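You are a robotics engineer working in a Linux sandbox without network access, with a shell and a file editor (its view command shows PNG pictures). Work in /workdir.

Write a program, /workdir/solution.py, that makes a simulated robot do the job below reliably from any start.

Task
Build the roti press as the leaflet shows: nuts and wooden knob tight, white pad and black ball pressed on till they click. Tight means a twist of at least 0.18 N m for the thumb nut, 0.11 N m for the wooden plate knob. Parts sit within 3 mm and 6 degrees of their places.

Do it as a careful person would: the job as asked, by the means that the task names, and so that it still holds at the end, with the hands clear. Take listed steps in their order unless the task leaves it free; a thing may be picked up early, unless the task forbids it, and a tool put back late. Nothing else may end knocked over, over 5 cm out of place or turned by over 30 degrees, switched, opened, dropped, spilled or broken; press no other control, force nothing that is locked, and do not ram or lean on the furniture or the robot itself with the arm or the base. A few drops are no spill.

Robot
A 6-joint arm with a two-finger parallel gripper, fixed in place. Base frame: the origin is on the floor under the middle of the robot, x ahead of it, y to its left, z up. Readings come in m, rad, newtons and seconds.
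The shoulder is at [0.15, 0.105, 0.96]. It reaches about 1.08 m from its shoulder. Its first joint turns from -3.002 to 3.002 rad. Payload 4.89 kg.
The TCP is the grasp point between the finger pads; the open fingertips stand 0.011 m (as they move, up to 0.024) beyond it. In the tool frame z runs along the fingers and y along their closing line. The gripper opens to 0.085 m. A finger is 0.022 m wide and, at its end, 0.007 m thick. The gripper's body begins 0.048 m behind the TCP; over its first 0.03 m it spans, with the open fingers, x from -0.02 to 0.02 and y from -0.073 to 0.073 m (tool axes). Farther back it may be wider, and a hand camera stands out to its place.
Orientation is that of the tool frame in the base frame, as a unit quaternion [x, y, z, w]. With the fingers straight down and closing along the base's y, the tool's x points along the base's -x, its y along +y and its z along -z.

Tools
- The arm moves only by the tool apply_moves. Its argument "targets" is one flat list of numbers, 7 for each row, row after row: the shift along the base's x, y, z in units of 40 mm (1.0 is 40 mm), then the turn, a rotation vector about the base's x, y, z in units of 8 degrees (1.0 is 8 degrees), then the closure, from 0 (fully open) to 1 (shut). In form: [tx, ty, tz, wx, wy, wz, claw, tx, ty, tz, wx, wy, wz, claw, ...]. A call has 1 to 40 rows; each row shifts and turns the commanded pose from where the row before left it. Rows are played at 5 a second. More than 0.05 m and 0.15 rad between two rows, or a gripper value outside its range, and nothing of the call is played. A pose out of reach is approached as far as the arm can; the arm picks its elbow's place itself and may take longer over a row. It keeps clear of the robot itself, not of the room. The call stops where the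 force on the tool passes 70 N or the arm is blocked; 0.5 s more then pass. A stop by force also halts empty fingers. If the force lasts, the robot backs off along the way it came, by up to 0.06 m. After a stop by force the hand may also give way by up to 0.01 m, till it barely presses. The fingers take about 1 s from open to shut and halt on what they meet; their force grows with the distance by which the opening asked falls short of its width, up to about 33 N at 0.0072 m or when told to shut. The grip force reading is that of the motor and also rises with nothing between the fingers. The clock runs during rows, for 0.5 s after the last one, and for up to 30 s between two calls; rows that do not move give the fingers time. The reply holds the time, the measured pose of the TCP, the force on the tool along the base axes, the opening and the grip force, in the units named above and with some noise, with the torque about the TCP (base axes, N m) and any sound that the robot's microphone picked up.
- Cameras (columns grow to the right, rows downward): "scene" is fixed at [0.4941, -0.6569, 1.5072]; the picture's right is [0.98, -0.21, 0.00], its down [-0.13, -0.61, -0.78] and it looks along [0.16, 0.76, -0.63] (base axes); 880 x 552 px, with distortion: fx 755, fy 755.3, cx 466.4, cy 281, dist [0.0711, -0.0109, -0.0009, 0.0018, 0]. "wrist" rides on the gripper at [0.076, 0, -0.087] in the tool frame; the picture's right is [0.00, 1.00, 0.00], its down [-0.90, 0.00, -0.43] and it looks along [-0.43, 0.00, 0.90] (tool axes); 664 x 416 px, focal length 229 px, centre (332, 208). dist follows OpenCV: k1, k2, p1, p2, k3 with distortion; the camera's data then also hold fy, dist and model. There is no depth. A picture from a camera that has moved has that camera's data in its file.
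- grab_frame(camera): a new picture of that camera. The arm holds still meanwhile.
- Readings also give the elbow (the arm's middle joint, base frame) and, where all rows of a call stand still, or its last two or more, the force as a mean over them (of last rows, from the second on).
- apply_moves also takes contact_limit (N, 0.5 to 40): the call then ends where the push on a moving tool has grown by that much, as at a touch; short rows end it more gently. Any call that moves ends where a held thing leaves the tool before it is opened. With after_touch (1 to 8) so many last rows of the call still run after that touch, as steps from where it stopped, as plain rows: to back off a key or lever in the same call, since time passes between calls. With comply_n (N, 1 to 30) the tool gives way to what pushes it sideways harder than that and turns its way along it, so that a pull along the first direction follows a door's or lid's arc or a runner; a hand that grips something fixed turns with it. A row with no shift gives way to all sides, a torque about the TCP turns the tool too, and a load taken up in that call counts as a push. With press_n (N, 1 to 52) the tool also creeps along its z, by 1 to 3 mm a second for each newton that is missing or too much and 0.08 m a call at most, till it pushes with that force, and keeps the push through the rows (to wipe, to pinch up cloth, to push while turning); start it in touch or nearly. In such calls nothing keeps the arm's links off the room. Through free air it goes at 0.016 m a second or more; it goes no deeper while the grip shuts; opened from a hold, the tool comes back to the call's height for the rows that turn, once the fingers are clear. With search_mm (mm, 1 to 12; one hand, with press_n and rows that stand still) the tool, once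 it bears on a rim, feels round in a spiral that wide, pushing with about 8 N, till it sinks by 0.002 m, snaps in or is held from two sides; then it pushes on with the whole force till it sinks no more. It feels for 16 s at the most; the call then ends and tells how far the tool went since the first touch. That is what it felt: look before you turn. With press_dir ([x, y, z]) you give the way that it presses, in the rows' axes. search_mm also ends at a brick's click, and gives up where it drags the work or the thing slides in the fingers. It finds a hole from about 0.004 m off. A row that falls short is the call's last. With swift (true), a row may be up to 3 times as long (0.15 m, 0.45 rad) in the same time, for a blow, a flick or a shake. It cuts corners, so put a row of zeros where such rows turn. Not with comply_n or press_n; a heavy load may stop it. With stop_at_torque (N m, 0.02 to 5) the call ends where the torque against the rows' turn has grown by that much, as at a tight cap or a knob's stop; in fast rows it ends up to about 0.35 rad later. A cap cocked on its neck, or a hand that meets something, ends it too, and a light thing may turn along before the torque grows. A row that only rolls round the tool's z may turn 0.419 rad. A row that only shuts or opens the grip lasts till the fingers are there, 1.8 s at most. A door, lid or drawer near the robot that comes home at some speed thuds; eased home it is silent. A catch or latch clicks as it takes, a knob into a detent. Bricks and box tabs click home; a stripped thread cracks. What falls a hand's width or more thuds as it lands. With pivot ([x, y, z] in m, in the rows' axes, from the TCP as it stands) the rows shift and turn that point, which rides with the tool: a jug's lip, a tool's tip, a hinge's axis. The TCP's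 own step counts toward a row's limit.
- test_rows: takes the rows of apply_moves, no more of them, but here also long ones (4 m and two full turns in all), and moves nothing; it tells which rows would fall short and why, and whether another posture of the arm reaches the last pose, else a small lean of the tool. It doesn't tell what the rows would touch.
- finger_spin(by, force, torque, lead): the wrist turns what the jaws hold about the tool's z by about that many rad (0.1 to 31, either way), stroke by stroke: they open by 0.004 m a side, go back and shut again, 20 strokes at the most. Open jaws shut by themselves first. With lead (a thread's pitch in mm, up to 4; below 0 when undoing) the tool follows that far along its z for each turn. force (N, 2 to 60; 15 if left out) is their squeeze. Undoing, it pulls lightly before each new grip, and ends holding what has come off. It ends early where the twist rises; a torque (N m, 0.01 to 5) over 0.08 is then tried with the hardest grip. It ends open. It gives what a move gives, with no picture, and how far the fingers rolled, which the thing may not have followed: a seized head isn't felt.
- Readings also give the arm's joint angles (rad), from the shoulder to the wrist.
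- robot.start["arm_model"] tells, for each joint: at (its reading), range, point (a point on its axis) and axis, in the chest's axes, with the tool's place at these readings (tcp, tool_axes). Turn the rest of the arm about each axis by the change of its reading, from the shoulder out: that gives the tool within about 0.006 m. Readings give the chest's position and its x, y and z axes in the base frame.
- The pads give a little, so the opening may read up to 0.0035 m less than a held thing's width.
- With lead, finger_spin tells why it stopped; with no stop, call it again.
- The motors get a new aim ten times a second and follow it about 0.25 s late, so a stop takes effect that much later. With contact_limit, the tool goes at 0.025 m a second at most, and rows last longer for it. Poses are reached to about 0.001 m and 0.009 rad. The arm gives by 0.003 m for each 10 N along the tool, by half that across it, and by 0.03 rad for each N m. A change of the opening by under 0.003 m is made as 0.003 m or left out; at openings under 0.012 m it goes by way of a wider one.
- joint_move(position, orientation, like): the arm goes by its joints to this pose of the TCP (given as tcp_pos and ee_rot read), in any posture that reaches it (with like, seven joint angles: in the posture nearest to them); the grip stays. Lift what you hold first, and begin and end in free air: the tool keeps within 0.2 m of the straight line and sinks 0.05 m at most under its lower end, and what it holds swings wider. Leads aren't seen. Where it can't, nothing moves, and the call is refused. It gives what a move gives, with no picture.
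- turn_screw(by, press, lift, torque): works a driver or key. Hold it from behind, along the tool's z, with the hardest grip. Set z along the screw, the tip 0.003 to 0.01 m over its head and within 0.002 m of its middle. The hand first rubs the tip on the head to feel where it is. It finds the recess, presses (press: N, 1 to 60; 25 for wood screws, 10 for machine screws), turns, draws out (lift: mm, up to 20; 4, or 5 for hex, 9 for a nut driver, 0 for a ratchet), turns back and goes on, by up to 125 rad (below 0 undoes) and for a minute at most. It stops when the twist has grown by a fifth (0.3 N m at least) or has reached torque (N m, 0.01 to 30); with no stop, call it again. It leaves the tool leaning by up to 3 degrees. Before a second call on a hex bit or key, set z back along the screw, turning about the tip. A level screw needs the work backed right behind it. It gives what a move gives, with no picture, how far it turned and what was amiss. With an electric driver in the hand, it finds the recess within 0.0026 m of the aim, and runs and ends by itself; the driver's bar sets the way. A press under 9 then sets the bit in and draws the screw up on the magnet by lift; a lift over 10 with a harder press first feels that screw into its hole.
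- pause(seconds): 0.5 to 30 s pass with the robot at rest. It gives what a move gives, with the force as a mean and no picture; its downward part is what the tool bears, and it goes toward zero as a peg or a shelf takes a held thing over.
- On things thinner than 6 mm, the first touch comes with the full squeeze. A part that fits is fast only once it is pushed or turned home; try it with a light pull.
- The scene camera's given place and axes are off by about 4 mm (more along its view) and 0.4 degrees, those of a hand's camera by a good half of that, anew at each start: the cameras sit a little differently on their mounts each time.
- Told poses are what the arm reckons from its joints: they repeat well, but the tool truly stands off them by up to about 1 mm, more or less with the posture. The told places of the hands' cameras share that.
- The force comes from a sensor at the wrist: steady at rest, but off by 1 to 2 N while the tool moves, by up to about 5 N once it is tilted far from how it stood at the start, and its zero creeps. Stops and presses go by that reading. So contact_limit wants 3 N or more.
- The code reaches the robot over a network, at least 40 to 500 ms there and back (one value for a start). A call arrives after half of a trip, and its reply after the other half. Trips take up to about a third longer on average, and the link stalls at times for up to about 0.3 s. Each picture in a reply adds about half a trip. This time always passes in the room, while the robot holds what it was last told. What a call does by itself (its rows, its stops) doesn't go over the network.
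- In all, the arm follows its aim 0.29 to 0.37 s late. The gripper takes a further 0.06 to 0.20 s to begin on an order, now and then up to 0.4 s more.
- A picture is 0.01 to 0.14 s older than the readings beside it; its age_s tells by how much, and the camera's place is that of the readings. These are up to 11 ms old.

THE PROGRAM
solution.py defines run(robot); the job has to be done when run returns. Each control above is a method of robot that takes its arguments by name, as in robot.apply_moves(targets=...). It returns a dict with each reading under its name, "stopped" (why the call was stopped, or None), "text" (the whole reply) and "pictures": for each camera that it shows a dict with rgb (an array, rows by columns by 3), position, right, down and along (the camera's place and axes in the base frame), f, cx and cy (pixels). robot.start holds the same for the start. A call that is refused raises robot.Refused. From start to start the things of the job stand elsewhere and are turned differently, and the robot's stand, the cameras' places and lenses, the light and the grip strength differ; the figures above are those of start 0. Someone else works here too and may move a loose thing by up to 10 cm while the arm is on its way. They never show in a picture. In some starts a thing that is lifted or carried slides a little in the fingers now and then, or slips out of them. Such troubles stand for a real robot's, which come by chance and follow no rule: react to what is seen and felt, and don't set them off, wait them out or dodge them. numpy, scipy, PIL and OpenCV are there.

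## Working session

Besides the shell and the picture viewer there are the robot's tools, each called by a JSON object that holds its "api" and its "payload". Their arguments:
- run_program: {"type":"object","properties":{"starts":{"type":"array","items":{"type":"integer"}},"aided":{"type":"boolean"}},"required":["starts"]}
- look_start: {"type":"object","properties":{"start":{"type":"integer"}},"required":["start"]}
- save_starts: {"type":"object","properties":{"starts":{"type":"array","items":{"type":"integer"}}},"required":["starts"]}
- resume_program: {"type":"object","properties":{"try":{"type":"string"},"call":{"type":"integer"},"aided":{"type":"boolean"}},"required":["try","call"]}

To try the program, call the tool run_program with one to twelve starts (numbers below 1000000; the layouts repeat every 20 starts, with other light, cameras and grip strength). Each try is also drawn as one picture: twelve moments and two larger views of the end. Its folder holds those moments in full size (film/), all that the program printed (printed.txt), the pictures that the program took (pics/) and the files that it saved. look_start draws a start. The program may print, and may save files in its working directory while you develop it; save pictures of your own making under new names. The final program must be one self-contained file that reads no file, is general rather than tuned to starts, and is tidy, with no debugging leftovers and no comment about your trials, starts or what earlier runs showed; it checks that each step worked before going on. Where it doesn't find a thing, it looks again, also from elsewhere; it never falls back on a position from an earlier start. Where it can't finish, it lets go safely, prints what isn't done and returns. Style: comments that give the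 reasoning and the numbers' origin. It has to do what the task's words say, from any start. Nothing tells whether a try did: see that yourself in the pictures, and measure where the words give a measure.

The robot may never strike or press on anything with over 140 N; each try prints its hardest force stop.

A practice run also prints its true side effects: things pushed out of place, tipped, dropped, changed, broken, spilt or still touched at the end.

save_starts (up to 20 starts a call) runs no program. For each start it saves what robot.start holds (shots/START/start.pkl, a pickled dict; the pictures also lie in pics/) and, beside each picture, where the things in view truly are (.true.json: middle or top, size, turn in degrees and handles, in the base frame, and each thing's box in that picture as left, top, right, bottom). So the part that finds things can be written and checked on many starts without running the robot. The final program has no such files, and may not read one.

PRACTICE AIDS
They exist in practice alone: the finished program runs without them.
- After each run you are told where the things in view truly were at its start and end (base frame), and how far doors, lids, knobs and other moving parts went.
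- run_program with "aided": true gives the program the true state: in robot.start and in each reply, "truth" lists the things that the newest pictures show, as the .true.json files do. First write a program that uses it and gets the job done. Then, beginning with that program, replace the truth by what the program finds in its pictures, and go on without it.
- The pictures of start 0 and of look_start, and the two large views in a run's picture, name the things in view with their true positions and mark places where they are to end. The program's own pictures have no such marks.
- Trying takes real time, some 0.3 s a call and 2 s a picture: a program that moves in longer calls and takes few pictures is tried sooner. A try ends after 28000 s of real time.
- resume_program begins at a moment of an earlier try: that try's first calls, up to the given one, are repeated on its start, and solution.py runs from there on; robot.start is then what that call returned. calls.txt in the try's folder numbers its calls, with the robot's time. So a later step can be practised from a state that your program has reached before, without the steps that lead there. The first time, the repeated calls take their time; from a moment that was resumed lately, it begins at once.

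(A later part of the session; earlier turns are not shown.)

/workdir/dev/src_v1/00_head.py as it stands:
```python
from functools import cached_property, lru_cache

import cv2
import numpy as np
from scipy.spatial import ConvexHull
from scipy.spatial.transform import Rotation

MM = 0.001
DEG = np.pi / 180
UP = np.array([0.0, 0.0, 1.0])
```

{"api": "run_program", "payload": {"starts": [3,5,7,8], "aided": true}}

```text
start 3: the program ran to its end; ended at 875 s after 390 calls; force stops 0; side effects: none; picture: runs/011_start3/film.png
truly, at the start (base frame, m): roti press base middle [0.643, 0.332, 0.792], turned -38.0 degrees; upper press plate middle [0.311, 0.561, 0.757], turned -145.0 degrees; press lever middle [0.41, 0.508, 0.757], turned 35.0 degrees; low bearing block middle [0.822, 0.175, 0.754], turned -48.0 degrees; bearing cap middle [0.588, 0.191, 0.746], turned 108.0 degrees; low bearing block middle [0.87, 0.112, 0.754], turned 166.0 degrees; bearing cap middle [0.789, 0.033, 0.75], turned -44.0 degrees; tall bearing block middle [0.866, 0.219, 0.768], turned -44.0 degrees; bearing cap middle [0.742, 0.124, 0.75], turned -46.0 degrees; tall bearing block middle [0.966, 0.237, 0.764], turned 165.0 degrees; bearing cap middle [0.833, 0.076, 0.75], turned -48.0 degrees; thumb nut middle [0.844, -0.023, 0.751], turned 135.0 degrees; thumb nut middle [0.888, 0.021, 0.751], turned 135.0 degrees; thumb nut middle [0.974, 0.08, 0.751], turned -118.0 degrees; thumb nut middle [0.995, 0.124, 0.751], turned 143.0 degrees; pressure pad middle [0.69, 0.044, 0.754], turned 135.0 degrees
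truly, at the end (base frame, m): roti press base middle [0.643, 0.332, 0.792], turned -38.0 degrees; upper press plate middle [0.626, 0.344, 0.797], turned -39.0 degrees; press lever middle [0.41, 0.508, 0.757], turned 35.0 degrees; low bearing block middle [0.589, 0.44, 0.782], turned -38.0 degrees; bearing cap middle [0.589, 0.44, 0.799], turned 141.0 degrees; low bearing block middle [0.526, 0.362, 0.782], turned 141.0 degrees; bearing cap middle [0.527, 0.362, 0.799], turned -39.0 degrees; tall bearing block middle [0.76, 0.302, 0.796], turned -39.0 degrees; bearing cap middle [0.742, 0.124, 0.75], turned -46.0 degrees; tall bearing block middle [0.966, 0.237, 0.764], turned 165.0 degrees; bearing cap middle [0.833, 0.076, 0.75], turned -48.0 degrees; thumb nut middle [0.576, 0.45, 0.813], turned 162.0 degrees; thumb nut middle [0.514, 0.371, 0.813], turned 160.0 degrees; thumb nut middle [0.974, 0.08, 0.751], turned -118.0 degrees; thumb nut middle [0.995, 0.124, 0.751], turned 143.0 degrees; pressure pad middle [0.642, 0.331, 0.802], turned 94.0 degrees
trying again: the base is no longer where it was
trying again: the base is no longer where it was
trying again: the base is no longer where it was
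trying again: the base is no longer where it was
trying again: the tall block is no longer where it was
trying again: the tall block is no longer where it was
trying again: no tall block is in sight
trying again: no tall block is in sight
stopped: no tall block is in sight
not fitted: tall block, lever, cap, cap, thumb nut, thumb nut, black ball
real 1152 cpu 59 sim 874 calls 390

start 5: the program ran to its end; ended at 374 s after 167 calls; force stops 0; side effects: rp tray right tipped; rp tray right on the floor; rp cap0 on the floor; rp nut0 on the floor; rp nut1 on the floor; rp cap2 on the floor; picture: runs/011_start5/film.png
truly, at the start (base frame, m): roti press base middle [0.644, 0.25, 0.792], turned 51.0 degrees; upper press plate middle [0.372, 0.49, 0.757], turned -136.0 degrees; press lever middle [0.477, 0.452, 0.757], turned 44.0 degrees; low bearing block middle [1.083, 0.287, 0.75], turned -80.0 degrees; bearing cap middle [0.8, 0.073, 0.75], turned 7.0 degrees; low bearing block middle [0.927, 0.065, 0.754], turned 56.0 degrees; bearing cap middle [0.817, -0.001, 0.75], turned -47.0 degrees; tall bearing block middle [0.908, 0.194, 0.768], turned -35.0 degrees; bearing cap middle [0.688, 0.083, 0.751], turned 132.0 degrees; tall bearing block middle [0.994, 0.224, 0.764], turned 129.0 degrees; bearing cap middle [0.863, 0.041, 0.75], turned -51.0 degrees; thumb nut middle [0.869, -0.059, 0.751], turned 132.0 degrees; thumb nut middle [0.915, -0.017, 0.751], turned 132.0 degrees; thumb nut middle [0.961, 0.025, 0.751], turned 132.0 degrees; thumb nut middle [1.007, 0.066, 0.751], turned 132.0 degrees; pressure pad middle [0.718, 0.015, 0.754], turned 132.0 degrees
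truly, at the end (base frame, m): roti press base middle [0.644, 0.25, 0.792], turned 51.0 degrees; upper press plate middle [0.63, 0.233, 0.797], turned 51.0 degrees; press lever middle [0.477, 0.452, 0.757], turned 44.0 degrees; low bearing block middle [0.613, 0.133, 0.782], turned 51.0 degrees; bearing cap middle [0.748, -0.375, 0.006], turned -68.0 degrees; low bearing block middle [0.535, 0.196, 0.782], turned 50.0 degrees; bearing cap middle [0.621, -0.278, 0.01], turned 115.0 degrees; tall bearing block middle [0.983, 0.174, 0.764], turned -71.0 degrees; bearing cap middle [0.395, -0.391, 0.023], turned -70.0 degrees; tall bearing block middle [0.994, 0.224, 0.764], turned 129.0 degrees; bearing cap middle [0.626, -0.225, 0.006], turned 53.0 degrees; thumb nut middle [0.376, -0.047, 0.007], turned 7.0 degrees; thumb nut middle [0.394, -0.023, 0.007], turned -110.0 degrees; leaflet middle [0.846, 0.499, 0.873], turned -45.0 degrees; press tray middle [0.427, 0.488, 0.746], turned -46.0 degrees
trying again: something lies on the spot
trying again: the cap slipped out of the fingers
trying again: no cap is in sight
trying again: no cap is in sight
stopped: no cap is in sight
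not fitted: cap, cap, thumb nut, thumb nut, wooden knob, white pad, tall block, tall block, lever, cap, cap, thumb nut, thumb nut, black ball
real 527 cpu 45 sim 373 calls 167

start 7: the program ran to its end; ended at 596 s after 246 calls; force stops 0; side effects: none; picture: runs/011_start7/film.png
truly, at the start (base frame, m): roti press base middle [0.518, 0.128, 0.792], turned -148.0 degrees; upper press plate middle [0.247, 0.296, 0.757], turned -133.0 degrees; press lever middle [0.354, 0.265, 0.757], turned 47.0 degrees; low bearing block middle [0.751, -0.037, 0.754], turned -48.0 degrees; bearing cap middle [0.663, -0.124, 0.75], turned -42.0 degrees; low bearing block middle [0.806, -0.092, 0.754], turned -46.0 degrees; bearing cap middle [0.718, -0.18, 0.75], turned -44.0 degrees; tall bearing block middle [0.742, 0.077, 0.764], turned 59.0 degrees; bearing cap middle [0.683, -0.061, 0.75], turned -146.0 degrees; tall bearing block middle [0.894, 0.065, 0.764], turned 118.0 degrees; bearing cap middle [0.762, -0.136, 0.75], turned -48.0 degrees; thumb nut middle [0.774, -0.235, 0.751], turned 135.0 degrees; thumb nut middle [0.817, -0.191, 0.751], turned 135.0 degrees; thumb nut middle [0.941, -0.029, 0.747], turned 31.0 degrees; thumb nut middle [0.92, -0.138, 0.751], turned -107.0 degrees; pressure pad middle [0.619, -0.168, 0.754], turned 135.0 degrees
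truly, at the end (base frame, m): roti press base middle [0.518, 0.128, 0.792], turned -148.0 degrees; upper press plate middle [0.536, 0.139, 0.797], turned -148.0 degrees; press lever middle [0.354, 0.265, 0.757], turned 47.0 degrees; low bearing block middle [0.638, 0.143, 0.782], turned 32.0 degrees; bearing cap middle [0.638, 0.143, 0.799], turned -148.0 degrees; low bearing block middle [0.584, 0.228, 0.782], turned 32.0 degrees; bearing cap middle [0.585, 0.228, 0.799], turned -149.0 degrees; tall bearing block middle [0.742, 0.077, 0.764], turned 59.0 degrees; bearing cap middle [0.683, -0.061, 0.75], turned -146.0 degrees; tall bearing block middle [0.894, 0.065, 0.764], turned 118.0 degrees; bearing cap middle [0.762, -0.136, 0.75], turned -48.0 degrees; thumb nut middle [0.651, 0.151, 0.813], turned 141.0 degrees; thumb nut middle [0.599, 0.236, 0.813], turned 142.0 degrees; thumb nut middle [0.941, -0.029, 0.747], turned 31.0 degrees; thumb nut middle [0.92, -0.138, 0.751], turned -107.0 degrees; pressure pad middle [0.619, -0.168, 0.754], turned 135.0 degrees
trying again: the base is no longer where it was
trying again: the base is no longer where it was
trying again: the base is no longer where it was
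trying again: the base is no longer where it was
stopped: the base is no longer where it was
not fitted: wooden knob, white pad, tall block, tall block, lever, cap, cap, thumb nut, thumb nut, black ball
real 786 cpu 28 sim 596 calls 246

start 8: the program ran to its end; ended at 527 s after 251 calls; force stops 0; side effects: none; picture: runs/011_start8/film.png
truly, at the start (base frame, m): roti press base middle [0.636, 0.187, 0.792], turned 151.0 degrees; upper press plate middle [0.301, 0.39, 0.757], turned -133.0 degrees; press lever middle [0.408, 0.357, 0.757], turned 47.0 degrees; low bearing block middle [0.822, 0.034, 0.754], turned -48.0 degrees; bearing cap middle [0.734, -0.054, 0.75], turned -42.0 degrees; low bearing block middle [0.877, -0.021, 0.754], turned -46.0 degrees; bearing cap middle [0.789, -0.109, 0.75], turned -44.0 degrees; tall bearing block middle [1.023, 0.155, 0.764], turned 77.0 degrees; bearing cap middle [0.776, 0.018, 0.75], turned -71.0 degrees; tall bearing block middle [0.921, 0.005, 0.768], turned -20.0 degrees; bearing cap middle [0.833, -0.065, 0.75], turned -48.0 degrees; thumb nut middle [0.844, -0.164, 0.751], turned 135.0 degrees; thumb nut middle [0.888, -0.12, 0.751], turned 135.0 degrees; thumb nut middle [0.932, -0.076, 0.751], turned 135.0 degrees; thumb nut middle [0.966, -0.045, 0.751], turned -42.0 degrees; pressure pad middle [0.69, -0.098, 0.754], turned 135.0 degrees
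truly, at the end (base frame, m): roti press base middle [0.636, 0.186, 0.792], turned 151.0 degrees; upper press plate middle [0.655, 0.176, 0.797], turned 151.0 degrees; press lever middle [0.408, 0.357, 0.757], turned 47.0 degrees; low bearing block middle [0.708, 0.089, 0.782], turned -29.0 degrees; bearing cap middle [0.708, 0.09, 0.799], turned -29.0 degrees; low bearing block middle [0.756, 0.176, 0.782], turned -29.0 degrees; bearing cap middle [0.756, 0.176, 0.799], turned -29.0 degrees; tall bearing block middle [1.023, 0.155, 0.764], turned 77.0 degrees; bearing cap middle [0.776, 0.018, 0.75], turned -71.0 degrees; tall bearing block middle [0.921, 0.005, 0.768], turned -20.0 degrees; bearing cap middle [0.833, -0.065, 0.75], turned -48.0 degrees; thumb nut middle [0.722, 0.081, 0.813], turned 110.0 degrees; thumb nut middle [0.77, 0.169, 0.813], turned 139.0 degrees; thumb nut middle [0.932, -0.076, 0.751], turned 135.0 degrees; thumb nut middle [0.966, -0.045, 0.751], turned -42.0 degrees; pressure pad middle [0.69, -0.098, 0.754], turned 135.0 degrees
trying again: the base is no longer where it was
trying again: the base is no longer where it was
trying again: the base is no longer where it was
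trying again: the base is no longer where it was
stopped: the base is no longer where it was
not fitted: wooden knob, white pad, tall block, tall block, lever, cap, cap, thumb nut, thumb nut, black ball
real 723 cpu 27 sim 526 calls 251
```

```bash
cd /workdir && ls && ls runs | tail -20 && wc -l src/*.py && cat src/00_head.py src/10_geom.py src/20_models.py
```

```text
dev
pics
runs
shots
solution.py
src
start0
v
006_start4
007_start4
008_start0
008_start1
008_start2
008_start3
008_start5
008_start6
009_start0
009_start1
009_start2
009_start6
010_start3
010_start5
010_start7
010_start8
011_start3
011_start5
011_start7
011_start8
   11 src/00_head.py
  191 src/10_geom.py
  165 src/20_models.py
  203 src/30_view.py
  237 src/40_bench.py
  144 src/50_arm.py
  226 src/55_plan.py
  489 src/60_job.py
 1666 total
from functools import cached_property, lru_cache
from itertools import product

import cv2
import numpy as np
from scipy.spatial import ConvexHull
from scipy.spatial.transform import Rotation

MM = 0.001
DEG = np.pi / 180
UP = np.array([0.0, 0.0, 1.0])


# ---------------------------------------------------------------- poses and shapes
# A pose is a 4 x 4 matrix that takes a thing's own axes to the robot's base frame.

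def pose(at=(0, 0, 0), turn=(0, 0, 0)):
    """The pose with its origin at a point, turned by a rotation vector."""
    T = np.eye(4)
    T[:3, :3] = Rotation.from_rotvec(turn).as_matrix()
    T[:3, 3] = at
    return T


def flat(at, yaw=0.0):
    return pose(at, (0, 0, yaw))


def shifted(T, by):
    T = T.copy()
    T[:3, 3] += by
    return T


def raised(T, by):
    return shifted(T, by * UP)


def turned(T, turn):
    """The pose turned about its own origin by a rotation vector in base axes."""
    return shifted(pose(turn=turn) @ shifted(T, -T[:3, 3]), T[:3, 3])


def inverse(T):
    return np.linalg.inv(T)


def apply(T, points):
    return np.asarray(points, float) @ T[:3, :3].T + T[:3, 3]


def yaw_of(T):
    return np.arctan2(T[1, 0], T[0, 0])


def tilt_of(T):
    return np.arccos(np.clip(T[2, 2], -1, 1))


def turn_between(A, B):
    """The rotation vector, in base axes, that turns pose A into pose B."""
    return Rotation.from_matrix(B[:3, :3] @ A[:3, :3].T).as_rotvec()


def wrap(angle, period=2 * np.pi):
    return (angle + period / 2) % period - period / 2


def unit(v):
    return v / np.maximum(np.linalg.norm(v, axis=-1, keepdims=True), 1e-12)


def heading(yaw):
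    return np.array([np.cos(yaw), np.sin(yaw), 0.0])


def apart(a, b):
    """The level distance between points."""
    return np.linalg.norm((np.asarray(a) - b)[..., :2], axis=-1)


def grid(half, step):
    """Level shifts that fill a square."""
    span = np.arange(-round(half / step), round(half / step) + 1) * step
    return np.stack(np.meshgrid(span, span, [0.0]), -1)[:, :, 0]


class Shape:
    """Convex solids, and points along the lines on them that can show as edges in a picture.

    The builders take millimetres.  Each edge point keeps its direction and the normals of the two
    faces that meet there: a crease shows if either faces the camera, a smooth seam only where it
    is the outline.
    """

    def __init__(self, spacing=2.0):
        self.spacing = spacing
        self.edge_rows = np.zeros((0, 13))
        self.planes, self.corners = [], []
        self.points = np.zeros((0, 3))   # along all seams, seen or not: for telling what touches

    def line(self, a, b, n1=UP, n2=UP, crease=True):
        a, b = np.array(a, float), np.array(b, float)
        count = max(1, round(np.linalg.norm(b - a) / self.spacing))
        along = a + (b - a) * ((np.arange(count) + 0.5) / count)[:, None]
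        rest = np.tile(np.r_[unit(b - a), n1, n2, crease], (count, 1))
        self.edge_rows = np.vstack([self.edge_rows, np.c_[along * MM, rest]])
        return self

    def loop(self, points, normal=UP):
        for a, b in zip(points, np.roll(points, -1, 0)):
            self.line(a, b, normal, normal)
        return self

    def hole(self, x, y, z, radius, normal=UP):
        return self.loop(circle(radius, z, 16) + [x, y, 0], normal)

    def loft(self, rings, lines=True):
        """A convex solid through rings of equally many corners."""
        rings = np.array(rings, float)
        corners = rings.reshape(-1, 3) * MM
        self.corners.append(corners)
        bounds = np.c_[np.vstack([np.eye(3), -np.eye(3)]), np.r_[-corners.max(0), corners.min(0)]]
        self.planes.append(np.unique(np.vstack([ConvexHull(corners).equations, bounds]).round(6), axis=0))
        following = np.roll(rings, -1, 1)
        for a, b in ((rings, following), (rings[:-1], rings[1:])):
            shares = np.linspace(0, 1, int(np.linalg.norm(b - a, axis=-1).max() / 6) + 2)
            along = (a + (b - a) * shares[:, None, None, None]).reshape(-1, 3)
            self.points = np.unique(np.vstack([self.points, along * MM]).round(4), axis=0)
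        if not lines:
            return self
        middle = rings.mean((0, 1))

        def outward(normal, on):
            return unit(normal) * np.sign(np.sum(normal * (on - middle), -1, keepdims=True))

        sides = outward(np.cross(following[:-1] - rings[1:], following[1:] - rings[:-1]), rings[1:])
        ends = [outward(np.cross(r - r.mean(0), f - r.mean(0)).sum(0), r[0]) + 0 * r
                for r, f in ((rings[0], following[0]), (rings[-1], following[-1]))]
        faces = np.concatenate([ends[:1], sides, ends[1:]])
        for k, m in np.ndindex(rings.shape[:2]):
            seams = [(following[k, m], faces[k, m], faces[k + 1, m])]
            if k + 1 < len(rings):
                seams.append((rings[k + 1, m], sides[k, m - 1], sides[k, m]))
            for end, n1, n2 in seams:
                # Faces that meet at over 40 degrees differ enough in shade to show their seam.
                self.line(rings[k, m], end, n1, n2, n1 @ n2 < np.cos(40 * DEG))
        return self

    def box(self, x0, x1, y0, y1, z0, z1, lines=True):
        return self.loft([oblong(x0, x1, y0, y1, z) for z in (z0, z1)], lines)

    def lathe(self, profile, x=0, y=0, sides=32, lines=True):
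        """A round solid about an upright axis; the profile is (radius, height) pairs."""
        return self.loft([circle(r, z, sides) + [x, y, 0] for r, z in profile], lines)

    def roller(self, x, z, radius, y0, y1):
        """A cylinder that lies along y."""
        return self.loft([circle(radius, y, 24)[:, [0, 2, 1]] + [x, 0, z] for y in (y0, y1)])

    @cached_property
    def middle(self):
        return (self.points.min(0) + self.points.max(0)) / 2

    @cached_property
    def size(self):
        return np.ptp(self.points, axis=0)

    def hides(self, eye, points):
        """Which points lie behind the solids as seen from the eye (all in the shape's own axes)."""
        hidden = np.zeros(len(points), bool)
        for planes in self.planes:
            # The solid is shrunk by 0.15 mm, so that it does not hide its own edges.
            start = planes[:, :3] @ eye + planes[:, 3] + 0.15 * MM
            rate = (points - eye) @ planes[:, :3].T
            cut = -start / np.where(np.abs(rate) < 1e-12, 1e-12, rate)
            enters = np.where(rate < 0, cut, 0).max(1)
            hidden |= enters < np.where(rate >= 0, cut, 1).min(1).clip(max=1)
        return hidden

    def distance(self, points):
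        """How far points (in the shape's own axes) are from the solids, at least; below 0 inside."""
        return np.min([(points @ p[:, :3].T + p[:, 3]).max(-1) for p in self.planes], 0)

    def edges(self, eye):
        """The edge points that show from the eye, and their directions."""
        rows = self.edge_rows
        towards = eye - rows[:, :3]
        front1 = np.sum(towards * rows[:, 6:9], 1) > 0
        front2 = np.sum(towards * rows[:, 9:12], 1) > 0
        rows = rows[(front1 != front2) | (front1 & (rows[:, 12] > 0))]
        rows = rows[~self.hides(eye, rows[:, :3])]
        return rows[:, :3], rows[:, 3:6]


def circle(radius, z, sides):
    angles = np.arange(sides) * 2 * np.pi / sides
    return np.c_[radius * np.cos(angles), radius * np.sin(angles), np.full(sides, float(z))]


def oblong(x0, x1, y0, y1, z):
    return np.array([(x0, y0, z), (x1, y0, z), (x1, y1, z), (x0, y1, z)], float)


# ---------------------------------------------------------------- the kit and the hand
# Sizes are in mm, measured in close pictures of the parts.  Each part's origin is the middle of
# its underside as it stands in the finished press; x runs along the press, towards the long studs.

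BOARD_TOP = 32      # the blocks stand on it
DISC_TOP = 45       # the lower press plate
AXLE_X = 110        # middle of each pair of blocks, from the middle of the base
BLOCK_Y = 50
HOLE_X = 16         # stud (outer) and plain pin (inner), from the middle of a block
LOW_H, TALL_H, CAP_H = 21, 49, 13
PLATE_H, PAD_H, LEVER_H = 7, 21, 15
STICKS_OUT = 10     # how far each stud or peg stands out of the face that its part sits on
KNOB_Y, BALL_X = -50.5, -122.5
TRAY_FLOOR, TRAY_RIM = 4, 13.5


def base_shape():
    """Edges are rounded and tips are domed, so they show about 2 mm under the faces they bound."""
    shape = Shape(3)
    shape.box(-155, 155, -85, 85, 0, BOARD_TOP, lines=False).loop(oblong(-155, 155, -84.8, 84.8, 29.5))
    shape.lathe([(75, 30), (75, 44)], lines=False).loop(circle(75, 42.9, 96))
    for end, block in ((-1, LOW_H), (1, TALL_H)):
        top = BOARD_TOP + block + CAP_H + STICKS_OUT - 2
        for y in (-BLOCK_Y, BLOCK_Y):
            # The shanks mirror the wood; only the threaded heads and the pins' tips stand out.
            shape.lathe([(3, top - 10), (3, top)], end * (AXLE_X + HOLE_X), y, 16)
            shape.lathe([(2.8, 30), (2.8, top - 10)], end * (AXLE_X + HOLE_X), y, 8, lines=False)
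            shape.lathe([(2.8, 30), (2.8, top - 12), (1.7, top - 9)], end * (AXLE_X - HOLE_X), y, 8, lines=False)
            shape.hole(end * (AXLE_X - HOLE_X), y, top - 8.9, 1.7)
    return shape


def block_shape(height):
    shape = Shape().box(-25.9, 25.9, -9.9, 9.9, 0, height)
    for x in (-1, 1):
        shape.hole(x * HOLE_X, 0, height, 3.3).line((x * 5.3, -10, height), (x * 5.3, 10, height))
    return shape


def cap_shape():
    shape = Shape().box(-25.7, 25.7, -9.7, 9.7, 0, CAP_H)
    for x in (-1, 1):
        shape.hole(x * HOLE_X, 0, CAP_H, 3.4)
    return shape


def plate_shape():
    shape = Shape(3).lathe([(75, 0), (75, PLATE_H)], sides=64)
    shape.box(18.5, 61, -6, 6, 7, 27).box(-99.5, -18.5, -6, 6, 7, 27).box(-106, -68.6, -15.4, 15.4, 2, 12.4)
    shape.roller(-AXLE_X, 8.5, 7.9, -37.5, 37.5).roller(-AXLE_X, 8.5, 4.9, -59.5, 59.5)
    return shape.lathe([(3, 7), (3, 16)], sides=16).lathe([(2.3, 7), (2.3, 16)], 0, KNOB_Y, 16)


def lever_shape():
    shape = Shape(3).box(-134, 103, -7, 7, 0, LEVER_H)
    shape.roller(AXLE_X, 8, 7.8, -37.5, 37.5).roller(AXLE_X, 8, 4.9, -59.5, 59.5)
    return shape.lathe([(3.7, 15), (3.7, 24)], BALL_X, 0, 16)


def nut_shape():
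    return Shape().lathe([(7, 0), (7, 6)], lines=False).lathe([(12.9, 6), (12.9, 15)]).hole(0, 0, 15, 2.85)


def knob_shape():
    return Shape().lathe([(8, 0), (8, 15.5)]).lathe([(14, 15.5), (14, 26.5), (10, 31)])


def pad_shape():
    return Shape().lathe([(12, 0), (12, PAD_H - 0.5)])


def ball_shape():
    return Shape().lathe([(9, 0), (9, 9)]).lathe([(11, 9), (15, 16), (15, 28), (8, 34.5)])


def tray_shape(x=165.5, y=130):
    """A rolled rim round the floor.  The corners are round, so the rim's two lines stop short of them."""
    shape = Shape(6)
    for s in (1, -1):
        shape.box(s * x, s * (x - 9), -y, y, 0, TRAY_RIM, lines=False)
        shape.box(-x, x, s * y, s * (y - 9), 0, TRAY_RIM, lines=False)
        for inset in (0, 6):
            shape.line((s * (x - inset), 15 - y, TRAY_RIM), (s * (x - inset), y - 15, TRAY_RIM))
            shape.line((15 - x, s * (y - inset), TRAY_RIM), (x - 15, s * (y - inset), TRAY_RIM))
    return shape


def leaflet_shape():
    """An A3 sheet that leans back by 30 degrees, with the room behind it that its stand takes."""
    shape = Shape(12).loft([oblong(0, 200, -210, 210, 0), oblong(148, 152, -210, 210, 257)], lines=False)
    return shape.loop(np.array([(0, -210, 1), (0, 210, 1), (148, 210, 257), (148, -210, 257)]))


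class Kind:
    """A kind of part.

    'tint' is its colour and how far that may stray, as logarithms of brightness, red over green and
    blue over green, less those of the base's steel disc.  'period' is the turn after which it looks
    the same, 0 for a round one.  A grip is (point between the pads, own axis along which the
    fingers close, width, how far the fingertips go beyond the point); the best comes first.
    """

    def __init__(self, name, count, shape, tint, period, grips):
        self.name, self.count, self.shape, self.tint, self.period = name, count, shape, np.array(tint), period
        self.grips = [(np.array(at) * MM, axis, width * MM, beyond * MM) for at, axis, width, beyond in grips]


WOOD = (-0.65, 0.21, -0.35), (0.85, 0.11, 0.2)
BLACK = (-1.45, 0.015, 0.0), (0.7, 0.085, 0.16)
BRASS = (-0.65, 0.24, -0.85), (0.9, 0.18, 0.42)
RED = (-0.65, 0.8, -0.05), (1.0, 0.5, 0.3)
WHITE = (0.0, 0.0, 0.0), (0.7, 0.1, 0.13)

LOW = Kind("low block", 2, block_shape(LOW_H), WOOD, np.pi, [((0, 0, 13), 1, 20, 6), ((0, 0, 13), 0, 52, 5)])
TALL = Kind("tall block", 2, block_shape(TALL_H), WOOD, np.pi, [((0, 0, 38), 1, 20, 8), ((0, 0, 38), 0, 52, 8)])
CAP = Kind("cap", 4, cap_shape(), BLACK, np.pi, [((0, 0, 7.5), 0, 52, 4.5), ((0, 0, 7.5), 1, 20, 4.5)])
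PLATE = Kind("upper plate", 1, plate_shape(), WHITE, 2 * np.pi, [((-30, 0, 19), 1, 14, 8)])
LEVER = Kind("lever", 1, lever_shape(), RED, 2 * np.pi, [((20, 0, 8), 1, 14, 5)])
NUT = Kind("thumb nut", 4, nut_shape(), BRASS, 0, [((0, 0, 10.5), 1, 26, 5.5)])
KNOB = Kind("wooden knob", 1, knob_shape(), WOOD, 0, [((0, 0, 21), 1, 28, 6)])
PAD = Kind("white pad", 1, pad_shape(), WHITE, 0, [((0, 0, 13), 1, 24, 5)])
BALL = Kind("black ball", 1, ball_shape(), BLACK, 0, [((0, 0, 22), 1, 32, 7.5)])
KINDS = (PLATE, LEVER, LOW, TALL, CAP, NUT, KNOB, PAD, BALL)

BASE_SHAPE, LEAFLET_SHAPE, TRAY_SHAPE = base_shape(), leaflet_shape(), tray_shape()
NEAR_SEAT = Shape().lathe([(45, 0), (45, 50)], sides=12, lines=False)
DISC_SHAPE = Shape(3).loop(circle(75, 0, 96))

# The hand camera in tool axes, as the robot's description gives it.
CAMERA_ON_TOOL = pose((0.07575, 0, -0.087), Rotation.from_euler("YZ", (-25.57, 90), degrees=True).as_rotvec())


def finger_reach(opening):
    """How far the fingertips stand beyond the TCP: they swing on 57.5 mm links, 11 mm when open."""
    return np.sqrt(0.0575 ** 2 - (opening / 2 - 0.0055) ** 2) - 0.033


@lru_cache(None)
def fingers_in_view(opening_mm):
    """The fingers and their links, drawn amply, for masking them in the hand camera's pictures."""
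    half, tip = opening_mm / 2, finger_reach(opening_mm * MM) / MM
    shape = Shape()
    for s in (1, -1):
        shape.loft([oblong(-11, 11, s * half, s * (half + 7), tip),
                    oblong(-11, 11, s * half, s * (half + 19), tip - 38)], lines=False)
        shape.loft([oblong(-20, 20, s * (half - 1), s * (half + 40), tip - 38),
                    oblong(-20, 20, 0, s * 75, -70)], lines=False)
    return shape


@lru_cache(None)
def hand_shape(opening_mm):
    """The whole hand, for keeping clear: fingers, links, body, camera, and the box opposite the camera."""
    half, tip = opening_mm / 2, finger_reach(opening_mm * MM) / MM
    shape = Shape()
    for s in (1, -1):
        for rings in ([(9, 7, tip), (11, 7, tip - 3), (11, 7, tip - 8)], [(11, 14, tip - 8), (11, 17, tip - 37)]):
            shape.loft([oblong(-x, x, s * half, s * (half + thick), z) for x, thick, z in rings], lines=False)
        shape.loft([oblong(-20, 20, s * half, s * (half + 30), tip - 37), oblong(-20, 20, 0, s * 73, -50),
                    oblong(-20, 20, 0, s * 73, -95)], lines=False)
    shape.lathe([(41, -150), (41, -85)], sides=12, lines=False).box(-63, -37, -22, 22, -148, -88, lines=False)
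    return shape.loft([oblong(37, 106, -19, 19, -125), oblong(58, 106, -19, 19, -92),
                       oblong(72, 93, -19, 19, -76)], lines=False)
```

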